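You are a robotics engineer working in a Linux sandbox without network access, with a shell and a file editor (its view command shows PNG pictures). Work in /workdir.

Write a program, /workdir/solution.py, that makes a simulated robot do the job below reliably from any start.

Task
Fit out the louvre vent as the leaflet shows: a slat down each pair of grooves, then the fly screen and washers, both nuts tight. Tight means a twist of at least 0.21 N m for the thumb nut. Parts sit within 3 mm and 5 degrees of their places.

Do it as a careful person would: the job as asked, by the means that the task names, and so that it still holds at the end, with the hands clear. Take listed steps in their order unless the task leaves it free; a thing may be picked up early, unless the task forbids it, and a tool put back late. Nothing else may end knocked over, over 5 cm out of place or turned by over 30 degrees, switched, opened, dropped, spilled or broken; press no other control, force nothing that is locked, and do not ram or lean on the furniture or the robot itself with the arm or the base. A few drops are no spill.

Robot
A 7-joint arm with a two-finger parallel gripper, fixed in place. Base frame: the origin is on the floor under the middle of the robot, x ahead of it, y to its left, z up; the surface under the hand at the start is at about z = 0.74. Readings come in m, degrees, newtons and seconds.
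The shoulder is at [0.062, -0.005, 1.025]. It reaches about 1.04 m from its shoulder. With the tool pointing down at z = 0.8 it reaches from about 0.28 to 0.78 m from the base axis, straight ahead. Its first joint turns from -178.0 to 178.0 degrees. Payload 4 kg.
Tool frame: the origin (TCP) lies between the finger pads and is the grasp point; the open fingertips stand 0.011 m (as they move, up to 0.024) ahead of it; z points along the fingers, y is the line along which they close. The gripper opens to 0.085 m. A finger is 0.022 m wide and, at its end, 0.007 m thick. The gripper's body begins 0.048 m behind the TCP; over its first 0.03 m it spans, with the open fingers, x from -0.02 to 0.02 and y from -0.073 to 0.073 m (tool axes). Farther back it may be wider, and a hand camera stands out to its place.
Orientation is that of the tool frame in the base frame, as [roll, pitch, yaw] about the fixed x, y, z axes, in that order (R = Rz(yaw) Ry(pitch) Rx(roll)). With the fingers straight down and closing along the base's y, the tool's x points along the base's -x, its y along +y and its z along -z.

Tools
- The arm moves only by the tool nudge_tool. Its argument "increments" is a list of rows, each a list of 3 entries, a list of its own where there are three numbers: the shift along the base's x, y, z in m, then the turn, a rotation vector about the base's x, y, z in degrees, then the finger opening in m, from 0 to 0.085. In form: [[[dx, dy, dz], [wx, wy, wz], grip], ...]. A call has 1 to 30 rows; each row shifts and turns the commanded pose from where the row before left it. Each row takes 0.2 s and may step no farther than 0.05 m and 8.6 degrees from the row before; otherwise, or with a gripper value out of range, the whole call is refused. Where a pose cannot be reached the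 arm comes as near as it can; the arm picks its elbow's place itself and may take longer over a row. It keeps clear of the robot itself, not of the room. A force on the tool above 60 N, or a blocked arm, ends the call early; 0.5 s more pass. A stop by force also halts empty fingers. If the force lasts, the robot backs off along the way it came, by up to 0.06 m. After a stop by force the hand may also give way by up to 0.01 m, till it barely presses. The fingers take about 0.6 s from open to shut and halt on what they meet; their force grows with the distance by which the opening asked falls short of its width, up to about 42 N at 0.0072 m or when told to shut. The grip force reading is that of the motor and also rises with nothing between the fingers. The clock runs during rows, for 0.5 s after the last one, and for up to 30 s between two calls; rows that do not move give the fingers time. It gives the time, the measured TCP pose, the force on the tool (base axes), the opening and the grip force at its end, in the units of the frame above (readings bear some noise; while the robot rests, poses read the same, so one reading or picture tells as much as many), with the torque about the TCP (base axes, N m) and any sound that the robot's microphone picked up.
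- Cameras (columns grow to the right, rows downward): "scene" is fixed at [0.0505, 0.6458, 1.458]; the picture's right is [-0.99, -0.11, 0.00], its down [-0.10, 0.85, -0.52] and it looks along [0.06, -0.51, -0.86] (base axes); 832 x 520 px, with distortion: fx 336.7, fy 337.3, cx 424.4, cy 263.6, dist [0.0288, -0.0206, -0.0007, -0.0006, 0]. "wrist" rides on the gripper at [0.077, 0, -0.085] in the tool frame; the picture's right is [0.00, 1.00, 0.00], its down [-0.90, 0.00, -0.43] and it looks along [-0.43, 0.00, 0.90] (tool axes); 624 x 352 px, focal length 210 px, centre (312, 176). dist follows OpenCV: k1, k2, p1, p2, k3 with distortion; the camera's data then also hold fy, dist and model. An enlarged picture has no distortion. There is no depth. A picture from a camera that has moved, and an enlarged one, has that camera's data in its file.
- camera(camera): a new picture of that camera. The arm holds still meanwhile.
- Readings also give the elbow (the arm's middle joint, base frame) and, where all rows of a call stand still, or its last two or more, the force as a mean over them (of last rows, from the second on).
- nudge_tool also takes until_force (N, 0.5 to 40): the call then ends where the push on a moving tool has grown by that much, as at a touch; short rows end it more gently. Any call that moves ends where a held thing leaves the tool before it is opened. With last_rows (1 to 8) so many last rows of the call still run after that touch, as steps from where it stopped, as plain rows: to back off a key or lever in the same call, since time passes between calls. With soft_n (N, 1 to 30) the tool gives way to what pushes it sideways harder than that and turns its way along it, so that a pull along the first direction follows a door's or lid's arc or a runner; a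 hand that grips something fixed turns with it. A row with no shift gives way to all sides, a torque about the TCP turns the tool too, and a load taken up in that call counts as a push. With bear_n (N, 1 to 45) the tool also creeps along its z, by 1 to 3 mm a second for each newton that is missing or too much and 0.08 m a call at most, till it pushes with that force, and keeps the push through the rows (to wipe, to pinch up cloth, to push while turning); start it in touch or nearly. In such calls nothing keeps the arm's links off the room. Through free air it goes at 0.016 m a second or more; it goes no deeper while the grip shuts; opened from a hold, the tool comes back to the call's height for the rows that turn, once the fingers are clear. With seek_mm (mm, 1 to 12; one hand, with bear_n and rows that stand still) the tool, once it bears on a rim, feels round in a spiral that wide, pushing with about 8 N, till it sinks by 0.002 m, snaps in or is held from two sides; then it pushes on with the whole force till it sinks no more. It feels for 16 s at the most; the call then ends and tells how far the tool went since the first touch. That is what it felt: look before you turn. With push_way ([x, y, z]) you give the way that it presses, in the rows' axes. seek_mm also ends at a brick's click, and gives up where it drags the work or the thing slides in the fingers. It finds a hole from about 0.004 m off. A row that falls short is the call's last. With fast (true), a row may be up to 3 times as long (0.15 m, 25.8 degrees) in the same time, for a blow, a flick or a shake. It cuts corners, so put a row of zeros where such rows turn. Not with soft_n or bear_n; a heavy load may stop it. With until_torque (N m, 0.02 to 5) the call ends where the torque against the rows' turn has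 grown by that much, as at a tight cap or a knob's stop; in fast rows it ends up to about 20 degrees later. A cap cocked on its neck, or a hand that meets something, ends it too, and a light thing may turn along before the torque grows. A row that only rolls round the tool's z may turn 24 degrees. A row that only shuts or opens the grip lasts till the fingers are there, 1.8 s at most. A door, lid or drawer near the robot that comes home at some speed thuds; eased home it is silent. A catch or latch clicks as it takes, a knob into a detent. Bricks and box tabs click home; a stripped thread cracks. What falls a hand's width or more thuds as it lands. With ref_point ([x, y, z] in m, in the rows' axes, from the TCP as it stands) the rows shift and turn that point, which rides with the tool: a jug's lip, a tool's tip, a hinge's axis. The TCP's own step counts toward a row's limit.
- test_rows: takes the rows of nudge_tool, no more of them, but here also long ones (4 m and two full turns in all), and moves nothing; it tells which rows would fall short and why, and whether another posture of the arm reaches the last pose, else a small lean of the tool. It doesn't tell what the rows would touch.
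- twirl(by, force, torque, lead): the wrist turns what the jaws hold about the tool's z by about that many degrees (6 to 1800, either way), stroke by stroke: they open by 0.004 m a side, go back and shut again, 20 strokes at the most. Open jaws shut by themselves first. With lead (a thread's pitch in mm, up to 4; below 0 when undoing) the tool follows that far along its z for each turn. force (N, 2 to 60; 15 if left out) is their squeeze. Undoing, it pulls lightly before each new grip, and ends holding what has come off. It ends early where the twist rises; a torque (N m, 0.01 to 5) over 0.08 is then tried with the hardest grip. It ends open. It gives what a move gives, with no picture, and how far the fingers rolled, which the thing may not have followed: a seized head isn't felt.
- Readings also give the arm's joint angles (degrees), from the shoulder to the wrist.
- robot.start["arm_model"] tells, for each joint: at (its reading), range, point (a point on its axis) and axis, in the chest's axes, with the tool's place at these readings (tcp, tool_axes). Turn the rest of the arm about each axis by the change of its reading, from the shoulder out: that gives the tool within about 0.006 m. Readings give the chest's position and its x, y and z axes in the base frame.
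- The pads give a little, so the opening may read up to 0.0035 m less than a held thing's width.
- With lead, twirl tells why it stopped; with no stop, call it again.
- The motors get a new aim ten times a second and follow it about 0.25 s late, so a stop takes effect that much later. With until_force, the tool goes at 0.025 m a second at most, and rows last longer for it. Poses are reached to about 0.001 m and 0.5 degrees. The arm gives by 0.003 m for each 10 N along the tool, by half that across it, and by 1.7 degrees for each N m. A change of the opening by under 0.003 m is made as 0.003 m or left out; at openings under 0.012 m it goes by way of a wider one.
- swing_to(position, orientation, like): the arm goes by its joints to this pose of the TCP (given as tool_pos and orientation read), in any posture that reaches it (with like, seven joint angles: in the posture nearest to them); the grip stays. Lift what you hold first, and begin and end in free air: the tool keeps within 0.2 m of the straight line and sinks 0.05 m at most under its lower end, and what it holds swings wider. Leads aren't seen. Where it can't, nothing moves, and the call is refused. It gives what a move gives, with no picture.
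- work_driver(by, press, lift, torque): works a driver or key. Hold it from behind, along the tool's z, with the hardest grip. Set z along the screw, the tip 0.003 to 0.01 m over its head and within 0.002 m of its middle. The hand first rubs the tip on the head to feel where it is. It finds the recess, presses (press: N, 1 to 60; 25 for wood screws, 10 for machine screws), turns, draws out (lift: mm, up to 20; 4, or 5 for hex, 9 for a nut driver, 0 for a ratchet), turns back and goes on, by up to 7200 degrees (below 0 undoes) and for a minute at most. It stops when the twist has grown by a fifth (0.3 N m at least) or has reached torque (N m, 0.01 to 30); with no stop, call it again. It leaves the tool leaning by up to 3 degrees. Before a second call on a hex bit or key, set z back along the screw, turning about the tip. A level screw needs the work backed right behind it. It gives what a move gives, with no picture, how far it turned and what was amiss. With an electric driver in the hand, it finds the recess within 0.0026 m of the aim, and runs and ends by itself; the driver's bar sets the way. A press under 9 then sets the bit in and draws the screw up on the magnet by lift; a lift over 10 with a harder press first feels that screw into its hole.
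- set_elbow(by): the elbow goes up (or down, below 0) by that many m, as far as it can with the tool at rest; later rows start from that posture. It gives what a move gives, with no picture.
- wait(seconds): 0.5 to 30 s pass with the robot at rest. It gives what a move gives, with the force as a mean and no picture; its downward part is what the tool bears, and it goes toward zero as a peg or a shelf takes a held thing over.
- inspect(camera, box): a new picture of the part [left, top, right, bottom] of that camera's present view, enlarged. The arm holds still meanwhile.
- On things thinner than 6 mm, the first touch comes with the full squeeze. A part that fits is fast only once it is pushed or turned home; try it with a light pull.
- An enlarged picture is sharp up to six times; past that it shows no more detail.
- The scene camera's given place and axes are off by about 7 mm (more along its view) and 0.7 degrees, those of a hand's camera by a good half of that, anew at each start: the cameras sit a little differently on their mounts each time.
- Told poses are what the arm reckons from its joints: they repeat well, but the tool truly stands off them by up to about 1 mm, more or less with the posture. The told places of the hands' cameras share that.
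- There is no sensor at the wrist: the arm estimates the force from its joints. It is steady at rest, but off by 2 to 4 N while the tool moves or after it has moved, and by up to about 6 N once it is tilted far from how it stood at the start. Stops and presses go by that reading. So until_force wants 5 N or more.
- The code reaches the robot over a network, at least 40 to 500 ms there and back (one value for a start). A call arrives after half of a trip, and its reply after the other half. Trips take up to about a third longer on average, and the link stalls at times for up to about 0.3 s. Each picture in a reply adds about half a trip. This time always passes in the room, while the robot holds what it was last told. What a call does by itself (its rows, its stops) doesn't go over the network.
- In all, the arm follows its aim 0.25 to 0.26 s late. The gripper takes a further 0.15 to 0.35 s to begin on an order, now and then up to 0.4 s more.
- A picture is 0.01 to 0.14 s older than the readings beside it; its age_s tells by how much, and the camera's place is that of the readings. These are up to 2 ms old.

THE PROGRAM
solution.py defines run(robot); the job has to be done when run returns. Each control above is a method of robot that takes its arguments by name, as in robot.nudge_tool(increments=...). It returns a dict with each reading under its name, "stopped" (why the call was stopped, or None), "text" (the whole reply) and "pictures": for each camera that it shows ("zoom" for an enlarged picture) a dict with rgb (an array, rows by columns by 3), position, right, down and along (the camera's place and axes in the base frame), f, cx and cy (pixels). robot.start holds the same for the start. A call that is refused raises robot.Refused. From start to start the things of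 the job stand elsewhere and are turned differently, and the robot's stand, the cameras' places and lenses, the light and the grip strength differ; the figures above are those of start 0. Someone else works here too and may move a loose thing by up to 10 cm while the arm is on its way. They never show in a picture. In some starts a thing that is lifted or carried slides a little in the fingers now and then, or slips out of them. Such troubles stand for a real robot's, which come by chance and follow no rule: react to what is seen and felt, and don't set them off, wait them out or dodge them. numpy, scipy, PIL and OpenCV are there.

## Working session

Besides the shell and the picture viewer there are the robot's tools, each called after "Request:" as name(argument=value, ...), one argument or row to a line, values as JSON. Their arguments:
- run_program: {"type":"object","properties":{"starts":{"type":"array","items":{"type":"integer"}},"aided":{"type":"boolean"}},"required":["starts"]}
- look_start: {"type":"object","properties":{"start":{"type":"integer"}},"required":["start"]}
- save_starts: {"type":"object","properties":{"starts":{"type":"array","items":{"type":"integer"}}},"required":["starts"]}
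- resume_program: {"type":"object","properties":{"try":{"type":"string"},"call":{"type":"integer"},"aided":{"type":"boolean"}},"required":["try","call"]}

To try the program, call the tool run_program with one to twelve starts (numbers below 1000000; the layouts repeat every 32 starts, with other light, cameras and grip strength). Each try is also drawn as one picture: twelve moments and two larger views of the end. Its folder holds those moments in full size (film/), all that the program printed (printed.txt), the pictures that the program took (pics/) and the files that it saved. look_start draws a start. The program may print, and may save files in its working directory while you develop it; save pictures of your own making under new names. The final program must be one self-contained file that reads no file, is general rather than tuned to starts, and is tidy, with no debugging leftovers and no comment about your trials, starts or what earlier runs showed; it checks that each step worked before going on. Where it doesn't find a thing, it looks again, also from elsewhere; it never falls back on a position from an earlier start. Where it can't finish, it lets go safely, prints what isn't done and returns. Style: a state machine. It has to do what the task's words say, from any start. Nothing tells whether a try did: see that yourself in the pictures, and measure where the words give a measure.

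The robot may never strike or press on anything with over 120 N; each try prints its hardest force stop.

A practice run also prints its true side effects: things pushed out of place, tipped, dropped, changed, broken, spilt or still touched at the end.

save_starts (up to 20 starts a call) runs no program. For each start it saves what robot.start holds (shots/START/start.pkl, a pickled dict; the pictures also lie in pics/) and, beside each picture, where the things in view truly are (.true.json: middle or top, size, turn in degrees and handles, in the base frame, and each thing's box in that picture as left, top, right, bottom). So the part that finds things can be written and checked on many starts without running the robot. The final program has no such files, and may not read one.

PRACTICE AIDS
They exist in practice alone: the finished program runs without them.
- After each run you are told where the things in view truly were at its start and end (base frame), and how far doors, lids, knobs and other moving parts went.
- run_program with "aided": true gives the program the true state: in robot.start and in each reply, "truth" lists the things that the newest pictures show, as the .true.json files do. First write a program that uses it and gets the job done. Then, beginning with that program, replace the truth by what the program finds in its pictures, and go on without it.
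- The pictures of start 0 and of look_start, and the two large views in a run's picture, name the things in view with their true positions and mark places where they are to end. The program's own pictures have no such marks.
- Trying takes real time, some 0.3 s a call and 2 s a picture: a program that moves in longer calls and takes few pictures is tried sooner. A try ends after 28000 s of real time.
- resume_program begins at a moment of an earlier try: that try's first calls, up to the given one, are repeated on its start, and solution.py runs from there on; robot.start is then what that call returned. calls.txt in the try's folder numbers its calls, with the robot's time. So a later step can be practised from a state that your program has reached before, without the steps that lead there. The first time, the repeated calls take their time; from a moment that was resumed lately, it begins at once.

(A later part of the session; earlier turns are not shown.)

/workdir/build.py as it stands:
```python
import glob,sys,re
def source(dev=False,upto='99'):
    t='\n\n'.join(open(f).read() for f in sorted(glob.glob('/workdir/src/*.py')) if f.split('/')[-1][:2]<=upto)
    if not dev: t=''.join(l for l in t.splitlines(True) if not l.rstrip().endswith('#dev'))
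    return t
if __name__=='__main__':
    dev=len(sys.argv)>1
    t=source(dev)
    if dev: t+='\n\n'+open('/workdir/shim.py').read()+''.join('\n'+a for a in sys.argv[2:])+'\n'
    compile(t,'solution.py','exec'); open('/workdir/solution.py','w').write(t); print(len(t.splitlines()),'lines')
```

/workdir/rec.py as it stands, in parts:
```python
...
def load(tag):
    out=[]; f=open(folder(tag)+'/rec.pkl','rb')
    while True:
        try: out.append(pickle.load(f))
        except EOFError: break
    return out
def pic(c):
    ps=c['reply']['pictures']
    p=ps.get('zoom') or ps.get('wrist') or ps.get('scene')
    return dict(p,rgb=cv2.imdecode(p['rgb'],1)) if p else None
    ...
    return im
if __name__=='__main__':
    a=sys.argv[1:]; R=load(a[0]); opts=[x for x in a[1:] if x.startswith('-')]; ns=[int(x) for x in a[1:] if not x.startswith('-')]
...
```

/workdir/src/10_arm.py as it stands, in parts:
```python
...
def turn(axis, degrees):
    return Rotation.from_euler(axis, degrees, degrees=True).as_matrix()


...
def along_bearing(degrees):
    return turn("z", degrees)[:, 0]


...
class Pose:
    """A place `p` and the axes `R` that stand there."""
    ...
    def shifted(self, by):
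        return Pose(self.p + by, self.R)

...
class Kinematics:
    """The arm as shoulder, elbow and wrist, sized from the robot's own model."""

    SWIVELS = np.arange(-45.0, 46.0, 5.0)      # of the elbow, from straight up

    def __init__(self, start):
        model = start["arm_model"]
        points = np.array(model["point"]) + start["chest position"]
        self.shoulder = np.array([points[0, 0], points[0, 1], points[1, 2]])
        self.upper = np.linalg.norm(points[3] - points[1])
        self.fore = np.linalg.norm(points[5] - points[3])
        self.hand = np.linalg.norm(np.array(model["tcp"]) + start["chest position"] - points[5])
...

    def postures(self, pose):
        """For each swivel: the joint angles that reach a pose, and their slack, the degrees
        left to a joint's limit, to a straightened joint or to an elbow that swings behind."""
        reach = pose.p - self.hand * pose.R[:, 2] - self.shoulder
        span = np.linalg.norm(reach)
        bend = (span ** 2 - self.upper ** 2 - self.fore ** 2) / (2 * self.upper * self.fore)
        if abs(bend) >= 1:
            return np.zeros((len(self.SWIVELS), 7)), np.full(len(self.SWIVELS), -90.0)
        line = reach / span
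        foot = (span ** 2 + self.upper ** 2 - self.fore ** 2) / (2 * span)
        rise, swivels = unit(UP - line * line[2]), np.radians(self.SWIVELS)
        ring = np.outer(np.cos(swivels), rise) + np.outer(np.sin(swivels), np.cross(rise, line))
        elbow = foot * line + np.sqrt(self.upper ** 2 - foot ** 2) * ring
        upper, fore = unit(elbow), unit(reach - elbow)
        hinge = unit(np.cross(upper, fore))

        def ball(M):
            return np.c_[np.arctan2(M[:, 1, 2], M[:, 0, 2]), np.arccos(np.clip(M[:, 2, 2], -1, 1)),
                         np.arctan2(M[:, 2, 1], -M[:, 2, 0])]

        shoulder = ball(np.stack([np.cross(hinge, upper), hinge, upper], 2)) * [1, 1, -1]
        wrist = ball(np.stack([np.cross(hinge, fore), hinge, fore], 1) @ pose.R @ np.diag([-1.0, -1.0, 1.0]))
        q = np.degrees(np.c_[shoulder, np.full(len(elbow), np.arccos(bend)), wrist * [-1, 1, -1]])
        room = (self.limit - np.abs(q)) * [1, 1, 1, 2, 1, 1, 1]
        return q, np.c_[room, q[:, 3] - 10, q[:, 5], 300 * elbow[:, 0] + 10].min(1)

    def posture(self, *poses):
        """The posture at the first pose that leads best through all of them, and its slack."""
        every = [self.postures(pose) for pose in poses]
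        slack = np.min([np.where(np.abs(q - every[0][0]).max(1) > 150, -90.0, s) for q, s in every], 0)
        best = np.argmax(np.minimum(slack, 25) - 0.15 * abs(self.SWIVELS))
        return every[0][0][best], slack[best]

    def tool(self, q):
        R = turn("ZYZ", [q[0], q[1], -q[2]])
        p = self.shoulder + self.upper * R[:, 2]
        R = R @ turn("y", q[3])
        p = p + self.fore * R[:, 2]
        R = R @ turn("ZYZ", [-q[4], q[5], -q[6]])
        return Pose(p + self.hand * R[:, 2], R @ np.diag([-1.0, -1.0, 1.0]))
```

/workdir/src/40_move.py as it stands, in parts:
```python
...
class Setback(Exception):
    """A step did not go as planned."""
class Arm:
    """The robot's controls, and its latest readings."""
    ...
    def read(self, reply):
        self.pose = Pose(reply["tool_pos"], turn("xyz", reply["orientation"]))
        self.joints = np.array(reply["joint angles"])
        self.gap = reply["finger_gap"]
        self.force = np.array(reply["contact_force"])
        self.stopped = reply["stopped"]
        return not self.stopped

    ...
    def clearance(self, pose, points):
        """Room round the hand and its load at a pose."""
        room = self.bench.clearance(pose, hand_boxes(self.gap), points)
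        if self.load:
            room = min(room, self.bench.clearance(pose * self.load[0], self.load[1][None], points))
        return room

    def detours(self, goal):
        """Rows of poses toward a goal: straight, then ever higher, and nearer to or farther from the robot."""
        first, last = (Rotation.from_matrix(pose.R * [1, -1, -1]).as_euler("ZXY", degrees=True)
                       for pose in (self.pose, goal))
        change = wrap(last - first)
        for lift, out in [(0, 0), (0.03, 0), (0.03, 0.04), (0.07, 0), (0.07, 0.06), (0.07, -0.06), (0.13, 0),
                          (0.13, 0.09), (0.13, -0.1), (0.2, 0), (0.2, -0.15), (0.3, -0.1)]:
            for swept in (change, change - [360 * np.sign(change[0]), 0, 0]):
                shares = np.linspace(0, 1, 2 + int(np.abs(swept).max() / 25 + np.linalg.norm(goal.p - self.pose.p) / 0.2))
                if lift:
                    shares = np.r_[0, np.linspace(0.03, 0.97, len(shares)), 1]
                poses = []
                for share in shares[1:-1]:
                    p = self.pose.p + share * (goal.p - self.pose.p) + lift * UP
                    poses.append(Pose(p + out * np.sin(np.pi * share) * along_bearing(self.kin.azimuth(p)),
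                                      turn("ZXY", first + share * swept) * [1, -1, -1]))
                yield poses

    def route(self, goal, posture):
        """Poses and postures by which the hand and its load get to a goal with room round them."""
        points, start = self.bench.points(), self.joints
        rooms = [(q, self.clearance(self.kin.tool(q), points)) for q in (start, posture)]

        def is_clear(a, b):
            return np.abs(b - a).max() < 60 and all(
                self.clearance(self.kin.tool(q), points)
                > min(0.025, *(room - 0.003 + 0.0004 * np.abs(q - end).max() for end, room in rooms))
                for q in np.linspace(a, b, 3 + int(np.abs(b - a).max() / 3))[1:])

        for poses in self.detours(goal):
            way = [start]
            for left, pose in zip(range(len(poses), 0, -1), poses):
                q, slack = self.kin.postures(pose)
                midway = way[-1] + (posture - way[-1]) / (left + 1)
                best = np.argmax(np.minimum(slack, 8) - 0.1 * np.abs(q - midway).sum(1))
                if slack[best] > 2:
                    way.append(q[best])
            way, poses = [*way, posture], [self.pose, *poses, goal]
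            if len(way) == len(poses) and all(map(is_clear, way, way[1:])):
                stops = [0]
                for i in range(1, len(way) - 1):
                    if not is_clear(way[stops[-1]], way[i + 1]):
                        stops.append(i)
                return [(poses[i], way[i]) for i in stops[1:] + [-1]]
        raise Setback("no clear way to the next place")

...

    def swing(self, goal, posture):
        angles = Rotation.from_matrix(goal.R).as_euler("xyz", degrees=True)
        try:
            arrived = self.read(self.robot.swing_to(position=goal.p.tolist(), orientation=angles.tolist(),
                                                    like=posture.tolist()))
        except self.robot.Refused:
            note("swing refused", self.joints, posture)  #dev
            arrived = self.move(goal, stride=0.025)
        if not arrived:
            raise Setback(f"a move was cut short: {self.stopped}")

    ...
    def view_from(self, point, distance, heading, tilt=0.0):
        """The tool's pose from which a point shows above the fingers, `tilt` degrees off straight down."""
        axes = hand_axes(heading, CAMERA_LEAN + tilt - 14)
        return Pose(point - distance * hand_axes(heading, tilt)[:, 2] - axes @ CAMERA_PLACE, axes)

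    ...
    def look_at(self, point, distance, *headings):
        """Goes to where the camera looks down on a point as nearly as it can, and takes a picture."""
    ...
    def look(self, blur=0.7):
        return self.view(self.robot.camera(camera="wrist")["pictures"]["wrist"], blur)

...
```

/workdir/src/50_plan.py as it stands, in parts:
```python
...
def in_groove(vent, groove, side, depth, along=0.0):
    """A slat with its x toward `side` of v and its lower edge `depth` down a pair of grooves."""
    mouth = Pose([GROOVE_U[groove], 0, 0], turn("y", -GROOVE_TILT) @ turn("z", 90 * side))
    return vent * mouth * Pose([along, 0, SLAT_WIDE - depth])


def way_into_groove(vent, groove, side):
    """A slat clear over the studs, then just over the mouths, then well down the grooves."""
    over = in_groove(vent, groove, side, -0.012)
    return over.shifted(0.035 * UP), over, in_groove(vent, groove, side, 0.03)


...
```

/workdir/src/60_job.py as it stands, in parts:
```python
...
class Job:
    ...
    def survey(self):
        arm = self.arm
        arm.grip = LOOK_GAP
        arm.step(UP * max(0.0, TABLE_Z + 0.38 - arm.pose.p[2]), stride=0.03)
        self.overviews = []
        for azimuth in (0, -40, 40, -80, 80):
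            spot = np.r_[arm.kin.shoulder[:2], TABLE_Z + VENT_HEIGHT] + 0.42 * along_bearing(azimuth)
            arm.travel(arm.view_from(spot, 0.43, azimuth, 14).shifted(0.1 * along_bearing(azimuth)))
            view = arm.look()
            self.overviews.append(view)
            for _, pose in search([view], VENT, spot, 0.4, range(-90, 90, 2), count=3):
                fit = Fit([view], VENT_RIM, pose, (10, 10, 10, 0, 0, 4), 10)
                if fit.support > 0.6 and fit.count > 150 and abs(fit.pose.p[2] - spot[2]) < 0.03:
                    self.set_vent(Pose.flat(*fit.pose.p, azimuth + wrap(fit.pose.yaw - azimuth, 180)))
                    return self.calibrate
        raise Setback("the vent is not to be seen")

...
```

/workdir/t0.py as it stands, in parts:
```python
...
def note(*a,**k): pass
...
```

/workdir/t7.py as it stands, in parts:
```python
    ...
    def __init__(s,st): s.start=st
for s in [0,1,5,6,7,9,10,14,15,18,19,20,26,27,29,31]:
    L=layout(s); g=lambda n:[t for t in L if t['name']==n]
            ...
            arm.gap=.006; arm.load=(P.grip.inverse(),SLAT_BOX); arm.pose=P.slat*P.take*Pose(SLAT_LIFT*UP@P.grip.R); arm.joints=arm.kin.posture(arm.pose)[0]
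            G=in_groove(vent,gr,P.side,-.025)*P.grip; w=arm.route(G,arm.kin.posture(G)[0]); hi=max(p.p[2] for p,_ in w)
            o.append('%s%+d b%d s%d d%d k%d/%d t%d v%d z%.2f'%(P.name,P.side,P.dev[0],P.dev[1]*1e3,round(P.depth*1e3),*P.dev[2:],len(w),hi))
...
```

```bash
cd /workdir && python - <<'E'
import re
s=open('src/10_arm.py').read()
a=s.index('    def postures(self, pose):'); b=s.index('    def tool(self, q):')
s=s[:a]+'''    def postures(self, pose):
        """For each twist: the joint angles that reach a pose, and their slack, the degrees left
        to a joint's limit, to a straightened joint or to an elbow that swings low or behind."""
        reach = pose.p - self.hand * pose.R[:, 2] - self.shoulder
        fold = (reach @ reach - self.upper ** 2 - self.fore ** 2) / (2 * self.upper * self.fore)
        bend, twist = np.arccos(np.clip(fold, -1, 1)), np.radians(self.TWISTS)
        aside = -self.fore * np.sin(bend) * np.sin(twist)
        ahead = np.sqrt(np.maximum(reach[:2] @ reach[:2] - aside ** 2, 0))
        pan = np.arctan2(reach[1], reach[0]) - np.arctan2(aside, ahead)
        tilt = np.arctan2(ahead, reach[2]) - np.arctan2(self.fore * np.sin(bend) * np.cos(twist),
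                                                        self.upper + self.fore * np.cos(bend))
        upper = Rotation.from_euler("ZYZ", np.c_[pan, tilt, -twist]).as_matrix()
        M = (upper @ turn("y", np.degrees(bend))).transpose(0, 2, 1) @ (pose.R * [-1, -1, 1])
        q = np.degrees(np.c_[pan, tilt, twist, bend + 0 * twist, -np.arctan2(M[:, 1, 2], M[:, 0, 2]),
                             np.arccos(np.clip(M[:, 2, 2], -1, 1)), -np.arctan2(M[:, 2, 1], -M[:, 2, 0])])
        room = (self.limit - np.abs(q)) * [1, 1, 1, 2, 1, 1, 1]
        elbow = self.upper * upper[:, :, 2]
        return q, np.c_[room, q[:, 3] - 10, q[:, 5], 300 * (elbow[:, ::2] - [-0.1, 0.05]), 300 * ahead - 30].min(1)

    def choices(self, *poses):
        """The postures at the first pose, each with the slack that it keeps through all the poses."""
        every = [self.postures(pose) for pose in poses]
        first = every[0][0]
        return first, np.min([np.where(np.abs(q - first).max(1) > 150, -90.0, slack) for q, slack in every], 0)

    def posture(self, *poses):
        """The best of those postures, and its slack."""
        q, slack = self.choices(*poses)
        best = np.argmax(self.merit(slack))
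        return q[best], slack[best]

    def merit(self, slack):
        return np.minimum(slack, 25) - 0.08 * abs(self.TWISTS)

'''+s[b:]
s=s.replace("    SWIVELS = np.arange(-45.0, 46.0, 5.0)      # of the elbow, from straight up","    TWISTS = np.arange(-90.0, 91.0, 10.0)      # of the third joint, which swings the elbow aside")
open('src/10_arm.py','w').write(s)

s=open('src/40_move.py').read()
a=s.index('    def route(self, goal, posture):'); b=s.index('    def swing(self')
s=s[:a]+'''    def smoothest(self, poses, beyond):
        """The postures through a row of poses that turn the joints least and end well, or None."""
        ways, costs = [[self.joints]], np.zeros(1)
        for pose in poses:
            q, slack = self.kin.choices(pose, *(beyond if pose is poses[-1] else ()))
            jump = np.abs(q[:, None] - [way[-1] for way in ways])
            total = np.where(jump.max(2) < 60, costs + 0.02 * jump.sum(2), np.inf)
            ways = [ways[i] + [posture] for i, posture in zip(total.argmin(1), q)]
            costs = np.where(slack > 2, total.min(1) - 0.3 * np.minimum(slack, 8), np.inf)
        best = np.argmin(costs - self.kin.merit(slack))
        return ways[best] if np.isfinite(costs[best]) else None

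    def route(self, goal, beyond):
        """Poses and postures by which the hand and its load get to a goal with room round them."""
        points = self.bench.points()
        rooms = [self.clearance(pose, points) for pose in (self.pose, goal)]

        def is_clear(a, b):
            return np.abs(b - a).max() < 60 and all(
                self.clearance(self.kin.tool(q), points)
                > min(0.025, *(room - 0.004 + 0.0004 * np.abs(q - end).max() for end, room in zip((way[0], way[-1]), rooms)))
                for q in np.linspace(a, b, 3 + int(np.abs(b - a).max() / 3))[1:])

        for poses in self.detours(goal):
            way = self.smoothest(poses[1:], beyond)
            if way and all(map(is_clear, way, way[1:])):
                stops = [0]
                for i in range(1, len(way) - 1):
                    if not is_clear(way[stops[-1]], way[i + 1]):
                        stops.append(i)
                return [(poses[i], way[i]) for i in stops[1:] + [-1]]
        raise Setback("no clear way to the next place")

    def travel(self, goal, *beyond):
        """Goes through free air to a pose, in a posture that also suits the poses beyond it."""
        for pose, q in self.route(goal, beyond):
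            self.swing(pose, q)
        note("travel", goal.p, "q", q, "got", self.joints - q)  #dev

'''+s[b:]
s=s.replace("                yield poses\n","                yield [self.pose, *poses, goal]\n")
s=s.replace("shares = np.linspace(0, 1, 2 + int(","shares = np.linspace(0, 1, 4 + int(")
open('src/40_move.py','w').write(s)
s=open('src/60_job.py').read()
s=s.replace("arm.view_from(spot, 0.43, azimuth, 14).shifted(0.1 * along_bearing(azimuth))","arm.view_from(spot, 0.42, azimuth, 14).shifted(0.05 * along_bearing(azimuth))").replace("fit.count > 150","fit.count > 100")
open('src/60_job.py','w').write(s)
s=open('t7.py').read()
s=s.replace("G=in_groove(vent,gr,P.side,-.025)*P.grip; w=arm.route(G,arm.kin.posture(G)[0])","W=[p*P.grip for p in way_into_groove(vent,gr,P.side)]; w=arm.route(W[0],W[1:])").replace("0,1,5,6,7,9,10,14,15,18,19,20,26,27,29,31","0,1,5,6,7,8,9,10,14,18,20,26,27,28,29,31")
open('t7.py','w').write(s)
E
cat t0.py; python - <<'E'
import sys; sys.path.insert(0,'/workdir')
from rec import *
R=load('008'); k=Kinematics(R[0]['reply'])
for r in R[:6]:
    p=Pose(r['reply']['tool_pos'],turn('xyz',r['reply']['orientation'])); q,s=k.postures(p)
    print(max(np.linalg.norm(k.tool(x).p-p.p)+np.abs(k.tool(x).R-p.R).max() for x in q), k.posture(p))
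E
time python t7.py
```

```text
from ds import *
import build,time
exec(compile(build.source(True),'sol','exec'))
def note(*a,**k): pass
def mk(d,mount=np.zeros(6)):
    r=d['read']; return View(d['pic'],mount,Pose(r['tool_pos'],turn('xyz',r['orientation'])),r['finger_gap'])
def tr(D,n): return [t for t in D['truth'] if t['name']==n]
def draw(v,items,sc=1):
    im=np.clip(v.rgb*(0.6+0.4*v.free[...,None])*(130/v.level),0,255).astype(np.uint8); im=cv2.resize(im,None,fx=sc,fy=sc,interpolation=cv2.INTER_CUBIC)
    for o,p in items:
        for q in (v.project(p.out(o.points if hasattr(o,'points') else o))+.5)*sc:
            if abs(q).max()<5000: cv2.circle(im,(int(q[0]),int(q[1])),1,(255,0,255),-1)
    return im
6.729675497761745e-16 (array([ 3.43419346e+01,  2.62773932e+01,  0.00000000e+00,  7.69215097e+01,
       -6.77459716e-15,  7.68010971e+01,  1.45758065e+02]), np.float64(29.241934602905303))
9.673554010578477e-16 (array([ 3.42575938e+01,  2.51266082e+01,  0.00000000e+00,  6.04352761e+01,
       -8.29922215e-02,  9.43819639e+01,  1.45836025e+02]), np.float64(22.61803606296897))
8.916344189812436e-16 (array([ 19.13813841,  18.16768269,   0.        ,  72.55195426,
        -8.1725417 ,  90.73400573, 100.75357919]), np.float64(26.265994269241503))
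8.718779090508923e-16 (array([  2.34539996,   4.73457564,   0.        ,  92.55000089,
       -14.95899515,  74.06615154,  60.80497613]), np.float64(40.410720024527194))
0.03958942320863172 (array([ -1.8070617 ,  -4.97623825,   0.        , 104.89696895,
        -9.41267001,  59.13193745,  25.38912628]), np.float64(19.055471987143406))
0.06002166402004789 (array([ -0.26246483,  -7.87865495,   0.        , 108.76147995,
        -0.33306296,  53.91823765,   0.34315941]), np.float64(12.696416439581515))
0|[0.45 0.15]|s0-1 b30 s0 d26 k16/16 t139 v3 z0.92|s1-1 b20 s0 d36 k16/16 t102 v3 z0.92|s2-1 b20 s0 d36 k16/16 t91 v5 z0.92|s3-1 b20 s0 d36 k16/16 t97 v5 z0.92|s4-1 b20 s0 d36 k16/16 t101 v7 z0.92|s5-1 b20 s0 d36 k16/16 t104 v4 z0.92|3
1|[0.5  0.05]|s0-1 b40 s0 d26 k16/16 t138 v3 z0.92|s1-1 b35 s0 d36 k16/16 t128 v4 z0.92|s2-1 b30 s0 d36 k16/16 t118 v3 z0.92|s3-1 b20 s0 d36 k15/16 t108 v4 z0.92|s4-1 b20 s0 d36 k16/16 t106 v4 z0.92|s5-1 b20 s0 d36 k16/16 t131 v4 z0.89|3
5|[0.55 0.15]|s1-1 b20 s0 d26 k16/16 t92 v5 z0.92|s2-1 b20 s0 d36 k16/16 t97 v5 z0.92|s0-1 b20 s0 d36 k16/16 t107 v4 z0.92|s3-1 b20 s0 d36 k16/16 t152 v4 z0.92|s4-1 b20 s0 d36 k16/16 t166 v5 z0.92|s5-1 b20 s0 d36 k16/16 t161 v4 z0.92|3
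6|[0.4 0. ]|s5-1 b50 s40 d26 k16/16 t118 v4 z0.92|s4-1 b45 s40 d34 k13/16 t124 v4 z0.92|s3-1 b45 s40 d34 k16/16 t134 v4 z0.92|s2-1 b45 s20 d36 k16/15 t161 v3 z0.92|s0+1 b45 s0 d36 k16/16 t117 v4 z0.92|s1-1 b35 s0 d36 k15/16 t176 v4 z0.92|2
7|[0.45 0.  ]|s3-1 b50 s20 d26 k16/16 t109 v3 z0.92|s2-1 b45 s20 d34 k14/16 t116 v3 z0.92|s1-1 b45 s0 d34 k16/16 t124 v3 z0.92|s0-1 b40 s0 d36 k16/16 t128 v3 z0.92|s4-1 b35 s0 d36 k16/16 t121 v3 z0.92|s5-1 b25 s0 d36 k16/16 t117 v5 z0.89|2
8|[0.45 0.2 ]|s0-1 b20 s0 d26 k16/16 t80 v3 z0.89|s1-1 b20 s0 d36 k16/16 t83 v3 z0.92|s2-1 b20 s0 d36 k16/16 t86 v3 z0.92|s3-1 b20 s0 d36 k16/16 t89 v4 z0.92|s4-1 b20 s0 d36 k16/16 t95 v4 z0.92|s5-1 b20 s0 d36 k16/16 t99 v4 z0.92|3
9|[0.55 0.1 ]|s0-1 b30 s0 d26 k16/16 t113 v3 z0.92|s1-1 b20 s0 d36 k16/16 t102 v3 z0.92|s2-1 b25 s0 d36 k16/16 t112 v4 z0.92|s3-1 b25 s0 d36 k16/16 t115 v4 z0.92|s4-1 b20 s0 d36 k16/16 t151 v4 z0.92|s5-1 b40 s0 d36 k16/16 t234 v6 z0.92|3
10|[ 0.353 -0.283]|s1-1 b50 s0 d26 k15/16 t112 v3 z0.92|s0-1 b40 s40 d36 k16/16 t109 v2 z0.92|s2-1 b40 s0 d36 k14/16 t117 v3 z0.92|s3-1 b35 s0 d36 k16/16 t116 v3 z0.92|s4-1 b30 s0 d36 k16/16 t114 v3 z0.92|s5-1 b20 s0 d36 k16/16 t112 v4 z0.89|2
14|[0.55 0.05]|s0-1 b35 s0 d26 k16/16 t136 v5 z0.89|s1-1 b25 s0 d36 k16/16 t119 v3 z0.92|s2-1 b20 s0 d36 k16/16 t112 v3 z0.92|s3+1 b20 s0 d36 k16/16 t118 v4 z0.92|s4-1 b20 s0 d36 k16/16 t138 v4 z0.92|s5-1 b20 s0 d36 k16/16 t137 v3 z0.92|3
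18|[0.45 0.05]|s4-1 b45 s0 d26 k16/16 t130 v3 z0.92|s3-1 b40 s0 d36 k16/16 t140 v3 z0.92|s2-1 b35 s0 d36 k15/16 t150 v3 z0.92|s1-1 b30 s0 d36 k15/16 t160 v3 z0.92|s0-1 b25 s0 d36 k16/16 t167 v3 z0.92|s5-1 b20 s0 d36 k16/16 t112 v4 z0.92|2
20|[0.55 0.15]|s1-1 b20 s0 d26 k16/16 t92 v5 z0.92|s2-1 b20 s0 d36 k16/16 t97 v5 z0.92|s0-1 b20 s0 d36 k16/16 t107 v4 z0.92|s3-1 b20 s0 d36 k16/16 t152 v4 z0.92|s4-1 b20 s0 d36 k16/16 t166 v5 z0.92|s5-1 b20 s0 d36 k16/16 t161 v4 z0.92|3
26|[0.55 0.1 ]|s0-1 b30 s0 d26 k16/16 t106 v3 z0.89|s1-1 b20 s0 d36 k16/16 t100 v3 z0.92|s2-1 b35 s0 d36 k16/16 t82 v3 z0.92|s3-1 b25 s0 d36 k16/16 t113 v4 z0.92|s4-1 b25 s0 d36 k16/15 t196 v5 z0.92|s5-1 b30 s0 d36 k16/-5 t207 v5 z0.92|3
27|[0.4  0.15]|s0-1 b30 s0 d26 k16/16 t140 v3 z0.92|s1-1 b25 s0 d36 k16/16 t121 v3 z0.92|s2-1 b25 s0 d36 k16/16 t112 v3 z0.92|s3-1 b20 s0 d36 k16/16 t87 v6 z0.92|s4-1 b20 s0 d36 k16/16 t92 v7 z0.92|s5-1 b20 s0 d36 k16/16 t97 v5 z0.92|3
28|[0.45 0.2 ]|s0-1 b20 s0 d26 k16/16 t85 v3 z0.89|s1-1 b20 s0 d36 k16/16 t84 v3 z0.92|s2-1 b20 s0 d36 k16/16 t83 v4 z0.92|s3-1 b20 s0 d36 k16/16 t87 v4 z0.92|s4-1 b20 s0 d36 k16/16 t93 v4 z0.92|s5-1 b20 s0 d36 k16/16 t98 v5 z0.89|2
29|[0.45 0.2 ]|s0-1 b20 s0 d26 k16/16 t136 v4 z0.92|s1-1 b20 s0 d36 k16/16 t129 v4 z0.92|s2-1 b20 s0 d36 k16/16 t124 v4 z0.92|s4-1 b20 s0 d36 k16/16 t116 v4 z0.92|s5-1 b20 s0 d36 k16/16 t111 v5 z0.92|s3-1 b25 s0 d36 k16/16 t181 v4 z0.92|2
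31|[0.4 0.2]|s0-1 b20 s0 d26 k16/16 t84 v3 z0.92|s1-1 b20 s0 d36 k16/16 t90 v3 z0.92|s2-1 b20 s0 d36 k16/16 t90 v4 z0.92|s3-1 b20 s0 d36 k16/16 t89 v5 z0.92|s4-1 b20 s0 d36 k16/16 t86 v7 z0.92|s5-1 b20 s0 d36 k16/16 t90 v5 z0.92|3
real	0m41.851s
user	0m41.875s
sys	0m0.140s
```

```bash
cd /workdir && python build.py dev
```

```text
1310 lines
```

Request:
run_program(
  starts=[0],
  aided=true,
)

```text
start 0: the program ran to its end; ended at 2 s after 2 calls; force stops 0; side effects: none; picture: runs/009_start0/film.png
truly, at the start (base frame, m): louvre slat middle [0.312, 0.433, 0.775], turned -93.0 degrees; louvre slat middle [0.358, 0.43, 0.775], turned -93.0 degrees; louvre slat middle [0.404, 0.428, 0.775], turned -93.0 degrees; louvre slat middle [0.45, 0.426, 0.775], turned -93.0 degrees; louvre slat middle [0.496, 0.423, 0.775], turned -93.0 degrees; louvre slat middle [0.542, 0.421, 0.775], turned -93.0 degrees; fly screen middle [0.444, -0.16, 0.755], turned -94.0 degrees; rubber washer middle [0.668, -0.256, 0.744], turned 113.0 degrees; rubber washer middle [0.636, 0.091, 0.744], turned 62.0 degrees; thumb nut middle [0.684, -0.162, 0.748], turned -6.0 degrees; thumb nut middle [0.663, -0.037, 0.748], turned -91.0 degrees; louvre frame middle [0.45, 0.15, 0.782], turned -90.0 degrees; slat rack middle [0.427, 0.427, 0.753], turned -93.0 degrees; leaflet middle [0.78, 0.228, 0.873], turned -86.0 degrees
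truly, at the end (base frame, m): louvre slat middle [0.312, 0.433, 0.775], turned -93.0 degrees; louvre slat middle [0.358, 0.43, 0.775], turned -93.0 degrees; louvre slat middle [0.404, 0.428, 0.775], turned -93.0 degrees; louvre slat middle [0.45, 0.426, 0.775], turned -93.0 degrees; louvre slat middle [0.496, 0.423, 0.775], turned -93.0 degrees; louvre slat middle [0.542, 0.421, 0.775], turned -93.0 degrees; fly screen middle [0.444, -0.16, 0.755], turned -94.0 degrees; rubber washer middle [0.668, -0.256, 0.744], turned 113.0 degrees; rubber washer middle [0.636, 0.091, 0.744], turned 62.0 degrees; thumb nut middle [0.684, -0.162, 0.748], turned -6.0 degrees; thumb nut middle [0.663, -0.037, 0.748], turned -91.0 degrees; louvre frame middle [0.45, 0.15, 0.782], turned -90.0 degrees; slat rack middle [0.427, 0.427, 0.753], turned -93.0 degrees; leaflet middle [0.78, 0.228, 0.873], turned -86.0 degrees
stopped: no clear way to the next place
```

```bash
cd /workdir && cat > replay.py <<'E'
"""replays a run's replies into the present source; drops into the handler on divergence"""
import sys,pickle,cv2,numpy as np,build,rec,os
class End(BaseException): pass
class Fake:
    class Refused(Exception): pass
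    def __init__(s,R,upto=None):
        s.R=[r for r in R if r['kind'] in('call','refused')]; s.i=1; s.start=s.dec(s.R[0]); s.upto=upto
    def dec(s,r):
        d=dict(r['reply']); d['pictures']={c:dict(p,rgb=cv2.imdecode(p['rgb'],1)) for c,p in d['pictures'].items()}; return d
    def __getattr__(s,name):
        def call(**kw):
            if s.i>=len(s.R): raise End('end of record at %s'%name)
            r=s.R[s.i]; s.i+=1
            if s.upto and r['n']>s.upto: raise End('upto')
            if r['name']!=name: raise End('diverged at %d: %s instead of %s'%(r['n'],name,r['name']))
            if r['kind']=='refused': raise s.Refused(r['text'])
            return s.dec(r)
        return call
def replay(tag,upto=None,extra=''):
    G={}; exec(compile(build.source(True)+'\n\n'+open('/workdir/shim.py').read()+'\n'+extra,'sol','exec'),G)
    R=rec.load(tag); os.makedirs('/tmp/rp',exist_ok=True); os.chdir('/tmp/rp')
    try: G['run'](Fake(R,upto))
    except End as e: print('END',e)
    G['_L']['f'].close(); G['_L']['rec'].close(); os.chdir('/workdir')
    return G
if __name__=='__main__':
    replay(sys.argv[1],int(sys.argv[2]) if len(sys.argv)>2 else None)
E
python - <<'E'
import sys; sys.path.insert(0,'/workdir')
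from rec import *
R=load('009')
class Rb: start=R[1]['reply']|{'arm_model':R[0]['reply']['arm_model']}
Rb.start=R[0]['reply']
arm=Arm(Rb); arm.read(R[1]['reply'])
spot=np.r_[arm.kin.shoulder[:2],.795]+0.42*along_bearing(0)
g=arm.view_from(spot,.42,0,14).shifted(.05*along_bearing(0)); print(g.p); np.set_printoptions(precision=1,suppress=True); print(np.c_[arm.kin.postures(g)])
E
```

```text
[0.39549547 0.         1.0927127 ]
[[-90.   -0.  -90.  115.6  -0.   39.    0.  -30. ]
 [-90.   -9.8 -80.  115.6 -19.7  42.2  19.8 -30. ]
 [-90.  -18.8 -70.  115.6 -33.3  50.   34.3 -30. ]
 [-90.  -26.5 -60.  115.6 -40.6  59.8  43.6 -30. ]
 [-90.  -32.6 -50.  115.6 -43.7  70.   50.1 -30. ]
 [-64.2 -23.1 -40.  115.6 -28.2  60.8  32.7  -3.5]
 [-44.4 -18.2 -30.  115.6 -17.9  56.3  20.5   1.9]
 [-28.6 -16.  -20.  115.6 -10.9  54.6  12.5  -0.5]
 [-14.1 -14.9 -10.  115.6  -5.2  53.9   6.   -1.6]
 [  0.  -14.6   0.  115.6  -0.   53.6  -0.   -1.9]
 [ 14.1 -14.9  10.  115.6   5.2  53.9  -6.   -1.6]
 [ 28.6 -16.   20.  115.6  10.9  54.6 -12.5  -0.5]
 [ 44.4 -18.2  30.  115.6  17.9  56.3 -20.5   1.9]
 [ 64.2 -23.1  40.  115.6  28.2  60.8 -32.7  -3.5]
 [ 90.  -32.6  50.  115.6  43.7  70.  -50.1 -30. ]
 [ 90.  -26.5  60.  115.6  40.6  59.8 -43.6 -30. ]
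 [ 90.  -18.8  70.  115.6  33.3  50.  -34.3 -30. ]
 [ 90.   -9.8  80.  115.6  19.7  42.2 -19.8 -30. ]
 [ 90.   -0.   90.  115.6   0.   39.   -0.  -30. ]]
```

```bash
cd /workdir && python - <<'E'
s=open('src/60_job.py').read()
s=s.replace("""        for azimuth in (0, -40, 40, -80, 80):""","""        for azimuth in (10, -35, 55, -80, 100):""")
s=s.replace("""            arm.travel(arm.view_from(spot, 0.42, azimuth, 14).shifted(0.05 * along_bearing(azimuth)))
            view = arm.look()
""","""            view = arm.look_at(spot, 0.42, azimuth + 90)
""")
open('src/60_job.py','w').write(s)
E
python build.py dev; python - <<'E'
import sys; sys.path.insert(0,'/workdir')
from rec import *
R=load('009')
class Rb: start=R[0]['reply']
arm=Arm(Rb); arm.read(R[1]['reply'])
for az in (10,-35,55,-80,100):
  spot=np.r_[arm.kin.shoulder[:2],.795]+0.42*along_bearing(az)
  g=arm.view_from(spot,.42,az+90,0); print(g.p); np.set_printoptions(precision=1,suppress=True); print(arm.kin.posture(g))
E
```

```text
1309 lines
[0.48400893 0.01514371 1.11645733]
(array([ -5.9,  16.9,   0. ,  74.5, -11. ,  91.7, 105.9]), np.float64(25.256928661816445))
[ 0.4 -0.3  1.1]
(array([-50.9,  16.9,   0. ,  74.5, -11. ,  91.7, 105.9]), np.float64(25.256928661816445))
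[0.3 0.3 1.1]
(array([ 39.1,  16.9,   0. ,  74.5, -11. ,  91.7, 105.9]), np.float64(25.256928661816445))
[ 0.1 -0.4  1.1]
(array([-95.9,  16.9,   0. ,  74.5, -11. ,  91.7, 105.9]), np.float64(25.256928661816445))
[0.  0.4 1.1]
(array([ 84.1,  16.9,   0. ,  74.5, -11. ,  91.7, 105.9]), np.float64(25.256928661816445))
```

Request:
run_program(
  starts=[0],
  aided=true,
)

```text
start 0: the program ran to its end; ended at 592 s after 414 calls; force stops 0; side effects: lv screen is still touched; picture: runs/010_start0/film.png
truly, at the start (base frame, m): louvre slat middle [0.312, 0.433, 0.775], turned -93.0 degrees; louvre slat middle [0.358, 0.43, 0.775], turned -93.0 degrees; louvre slat middle [0.404, 0.428, 0.775], turned -93.0 degrees; louvre slat middle [0.45, 0.426, 0.775], turned -93.0 degrees; louvre slat middle [0.496, 0.423, 0.775], turned -93.0 degrees; louvre slat middle [0.542, 0.421, 0.775], turned -93.0 degrees; fly screen middle [0.444, -0.16, 0.755], turned -94.0 degrees; rubber washer middle [0.668, -0.256, 0.744], turned 113.0 degrees; rubber washer middle [0.636, 0.091, 0.744], turned 62.0 degrees; thumb nut middle [0.684, -0.162, 0.748], turned -6.0 degrees; thumb nut middle [0.663, -0.037, 0.748], turned -91.0 degrees; louvre frame middle [0.45, 0.15, 0.782], turned -90.0 degrees; slat rack middle [0.427, 0.427, 0.753], turned -93.0 degrees; leaflet middle [0.78, 0.228, 0.873], turned -86.0 degrees
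truly, at the end (base frame, m): louvre slat middle [0.349, 0.146, 0.79], turned 76.0 degrees; louvre slat middle [0.399, 0.15, 0.77], turned 90.0 degrees; louvre slat middle [0.455, 0.165, 0.775], turned 111.0 degrees; louvre slat middle [0.462, 0.153, 0.795], turned 93.0 degrees; louvre slat middle [0.501, 0.15, 0.77], turned 90.0 degrees; louvre slat middle [0.535, 0.151, 0.77], turned 90.0 degrees; fly screen middle [0.451, 0.148, 0.847], turned -90.0 degrees; rubber washer middle [0.668, -0.256, 0.744], turned 113.0 degrees; thumb nut middle [0.663, -0.037, 0.748], turned -91.0 degrees; louvre frame middle [0.45, 0.15, 0.782], turned -90.0 degrees; slat rack middle [0.427, 0.427, 0.753], turned -93.0 degrees; leaflet middle [0.78, 0.228, 0.873], turned -86.0 degrees
stopped: the screen does not go over the studs
```

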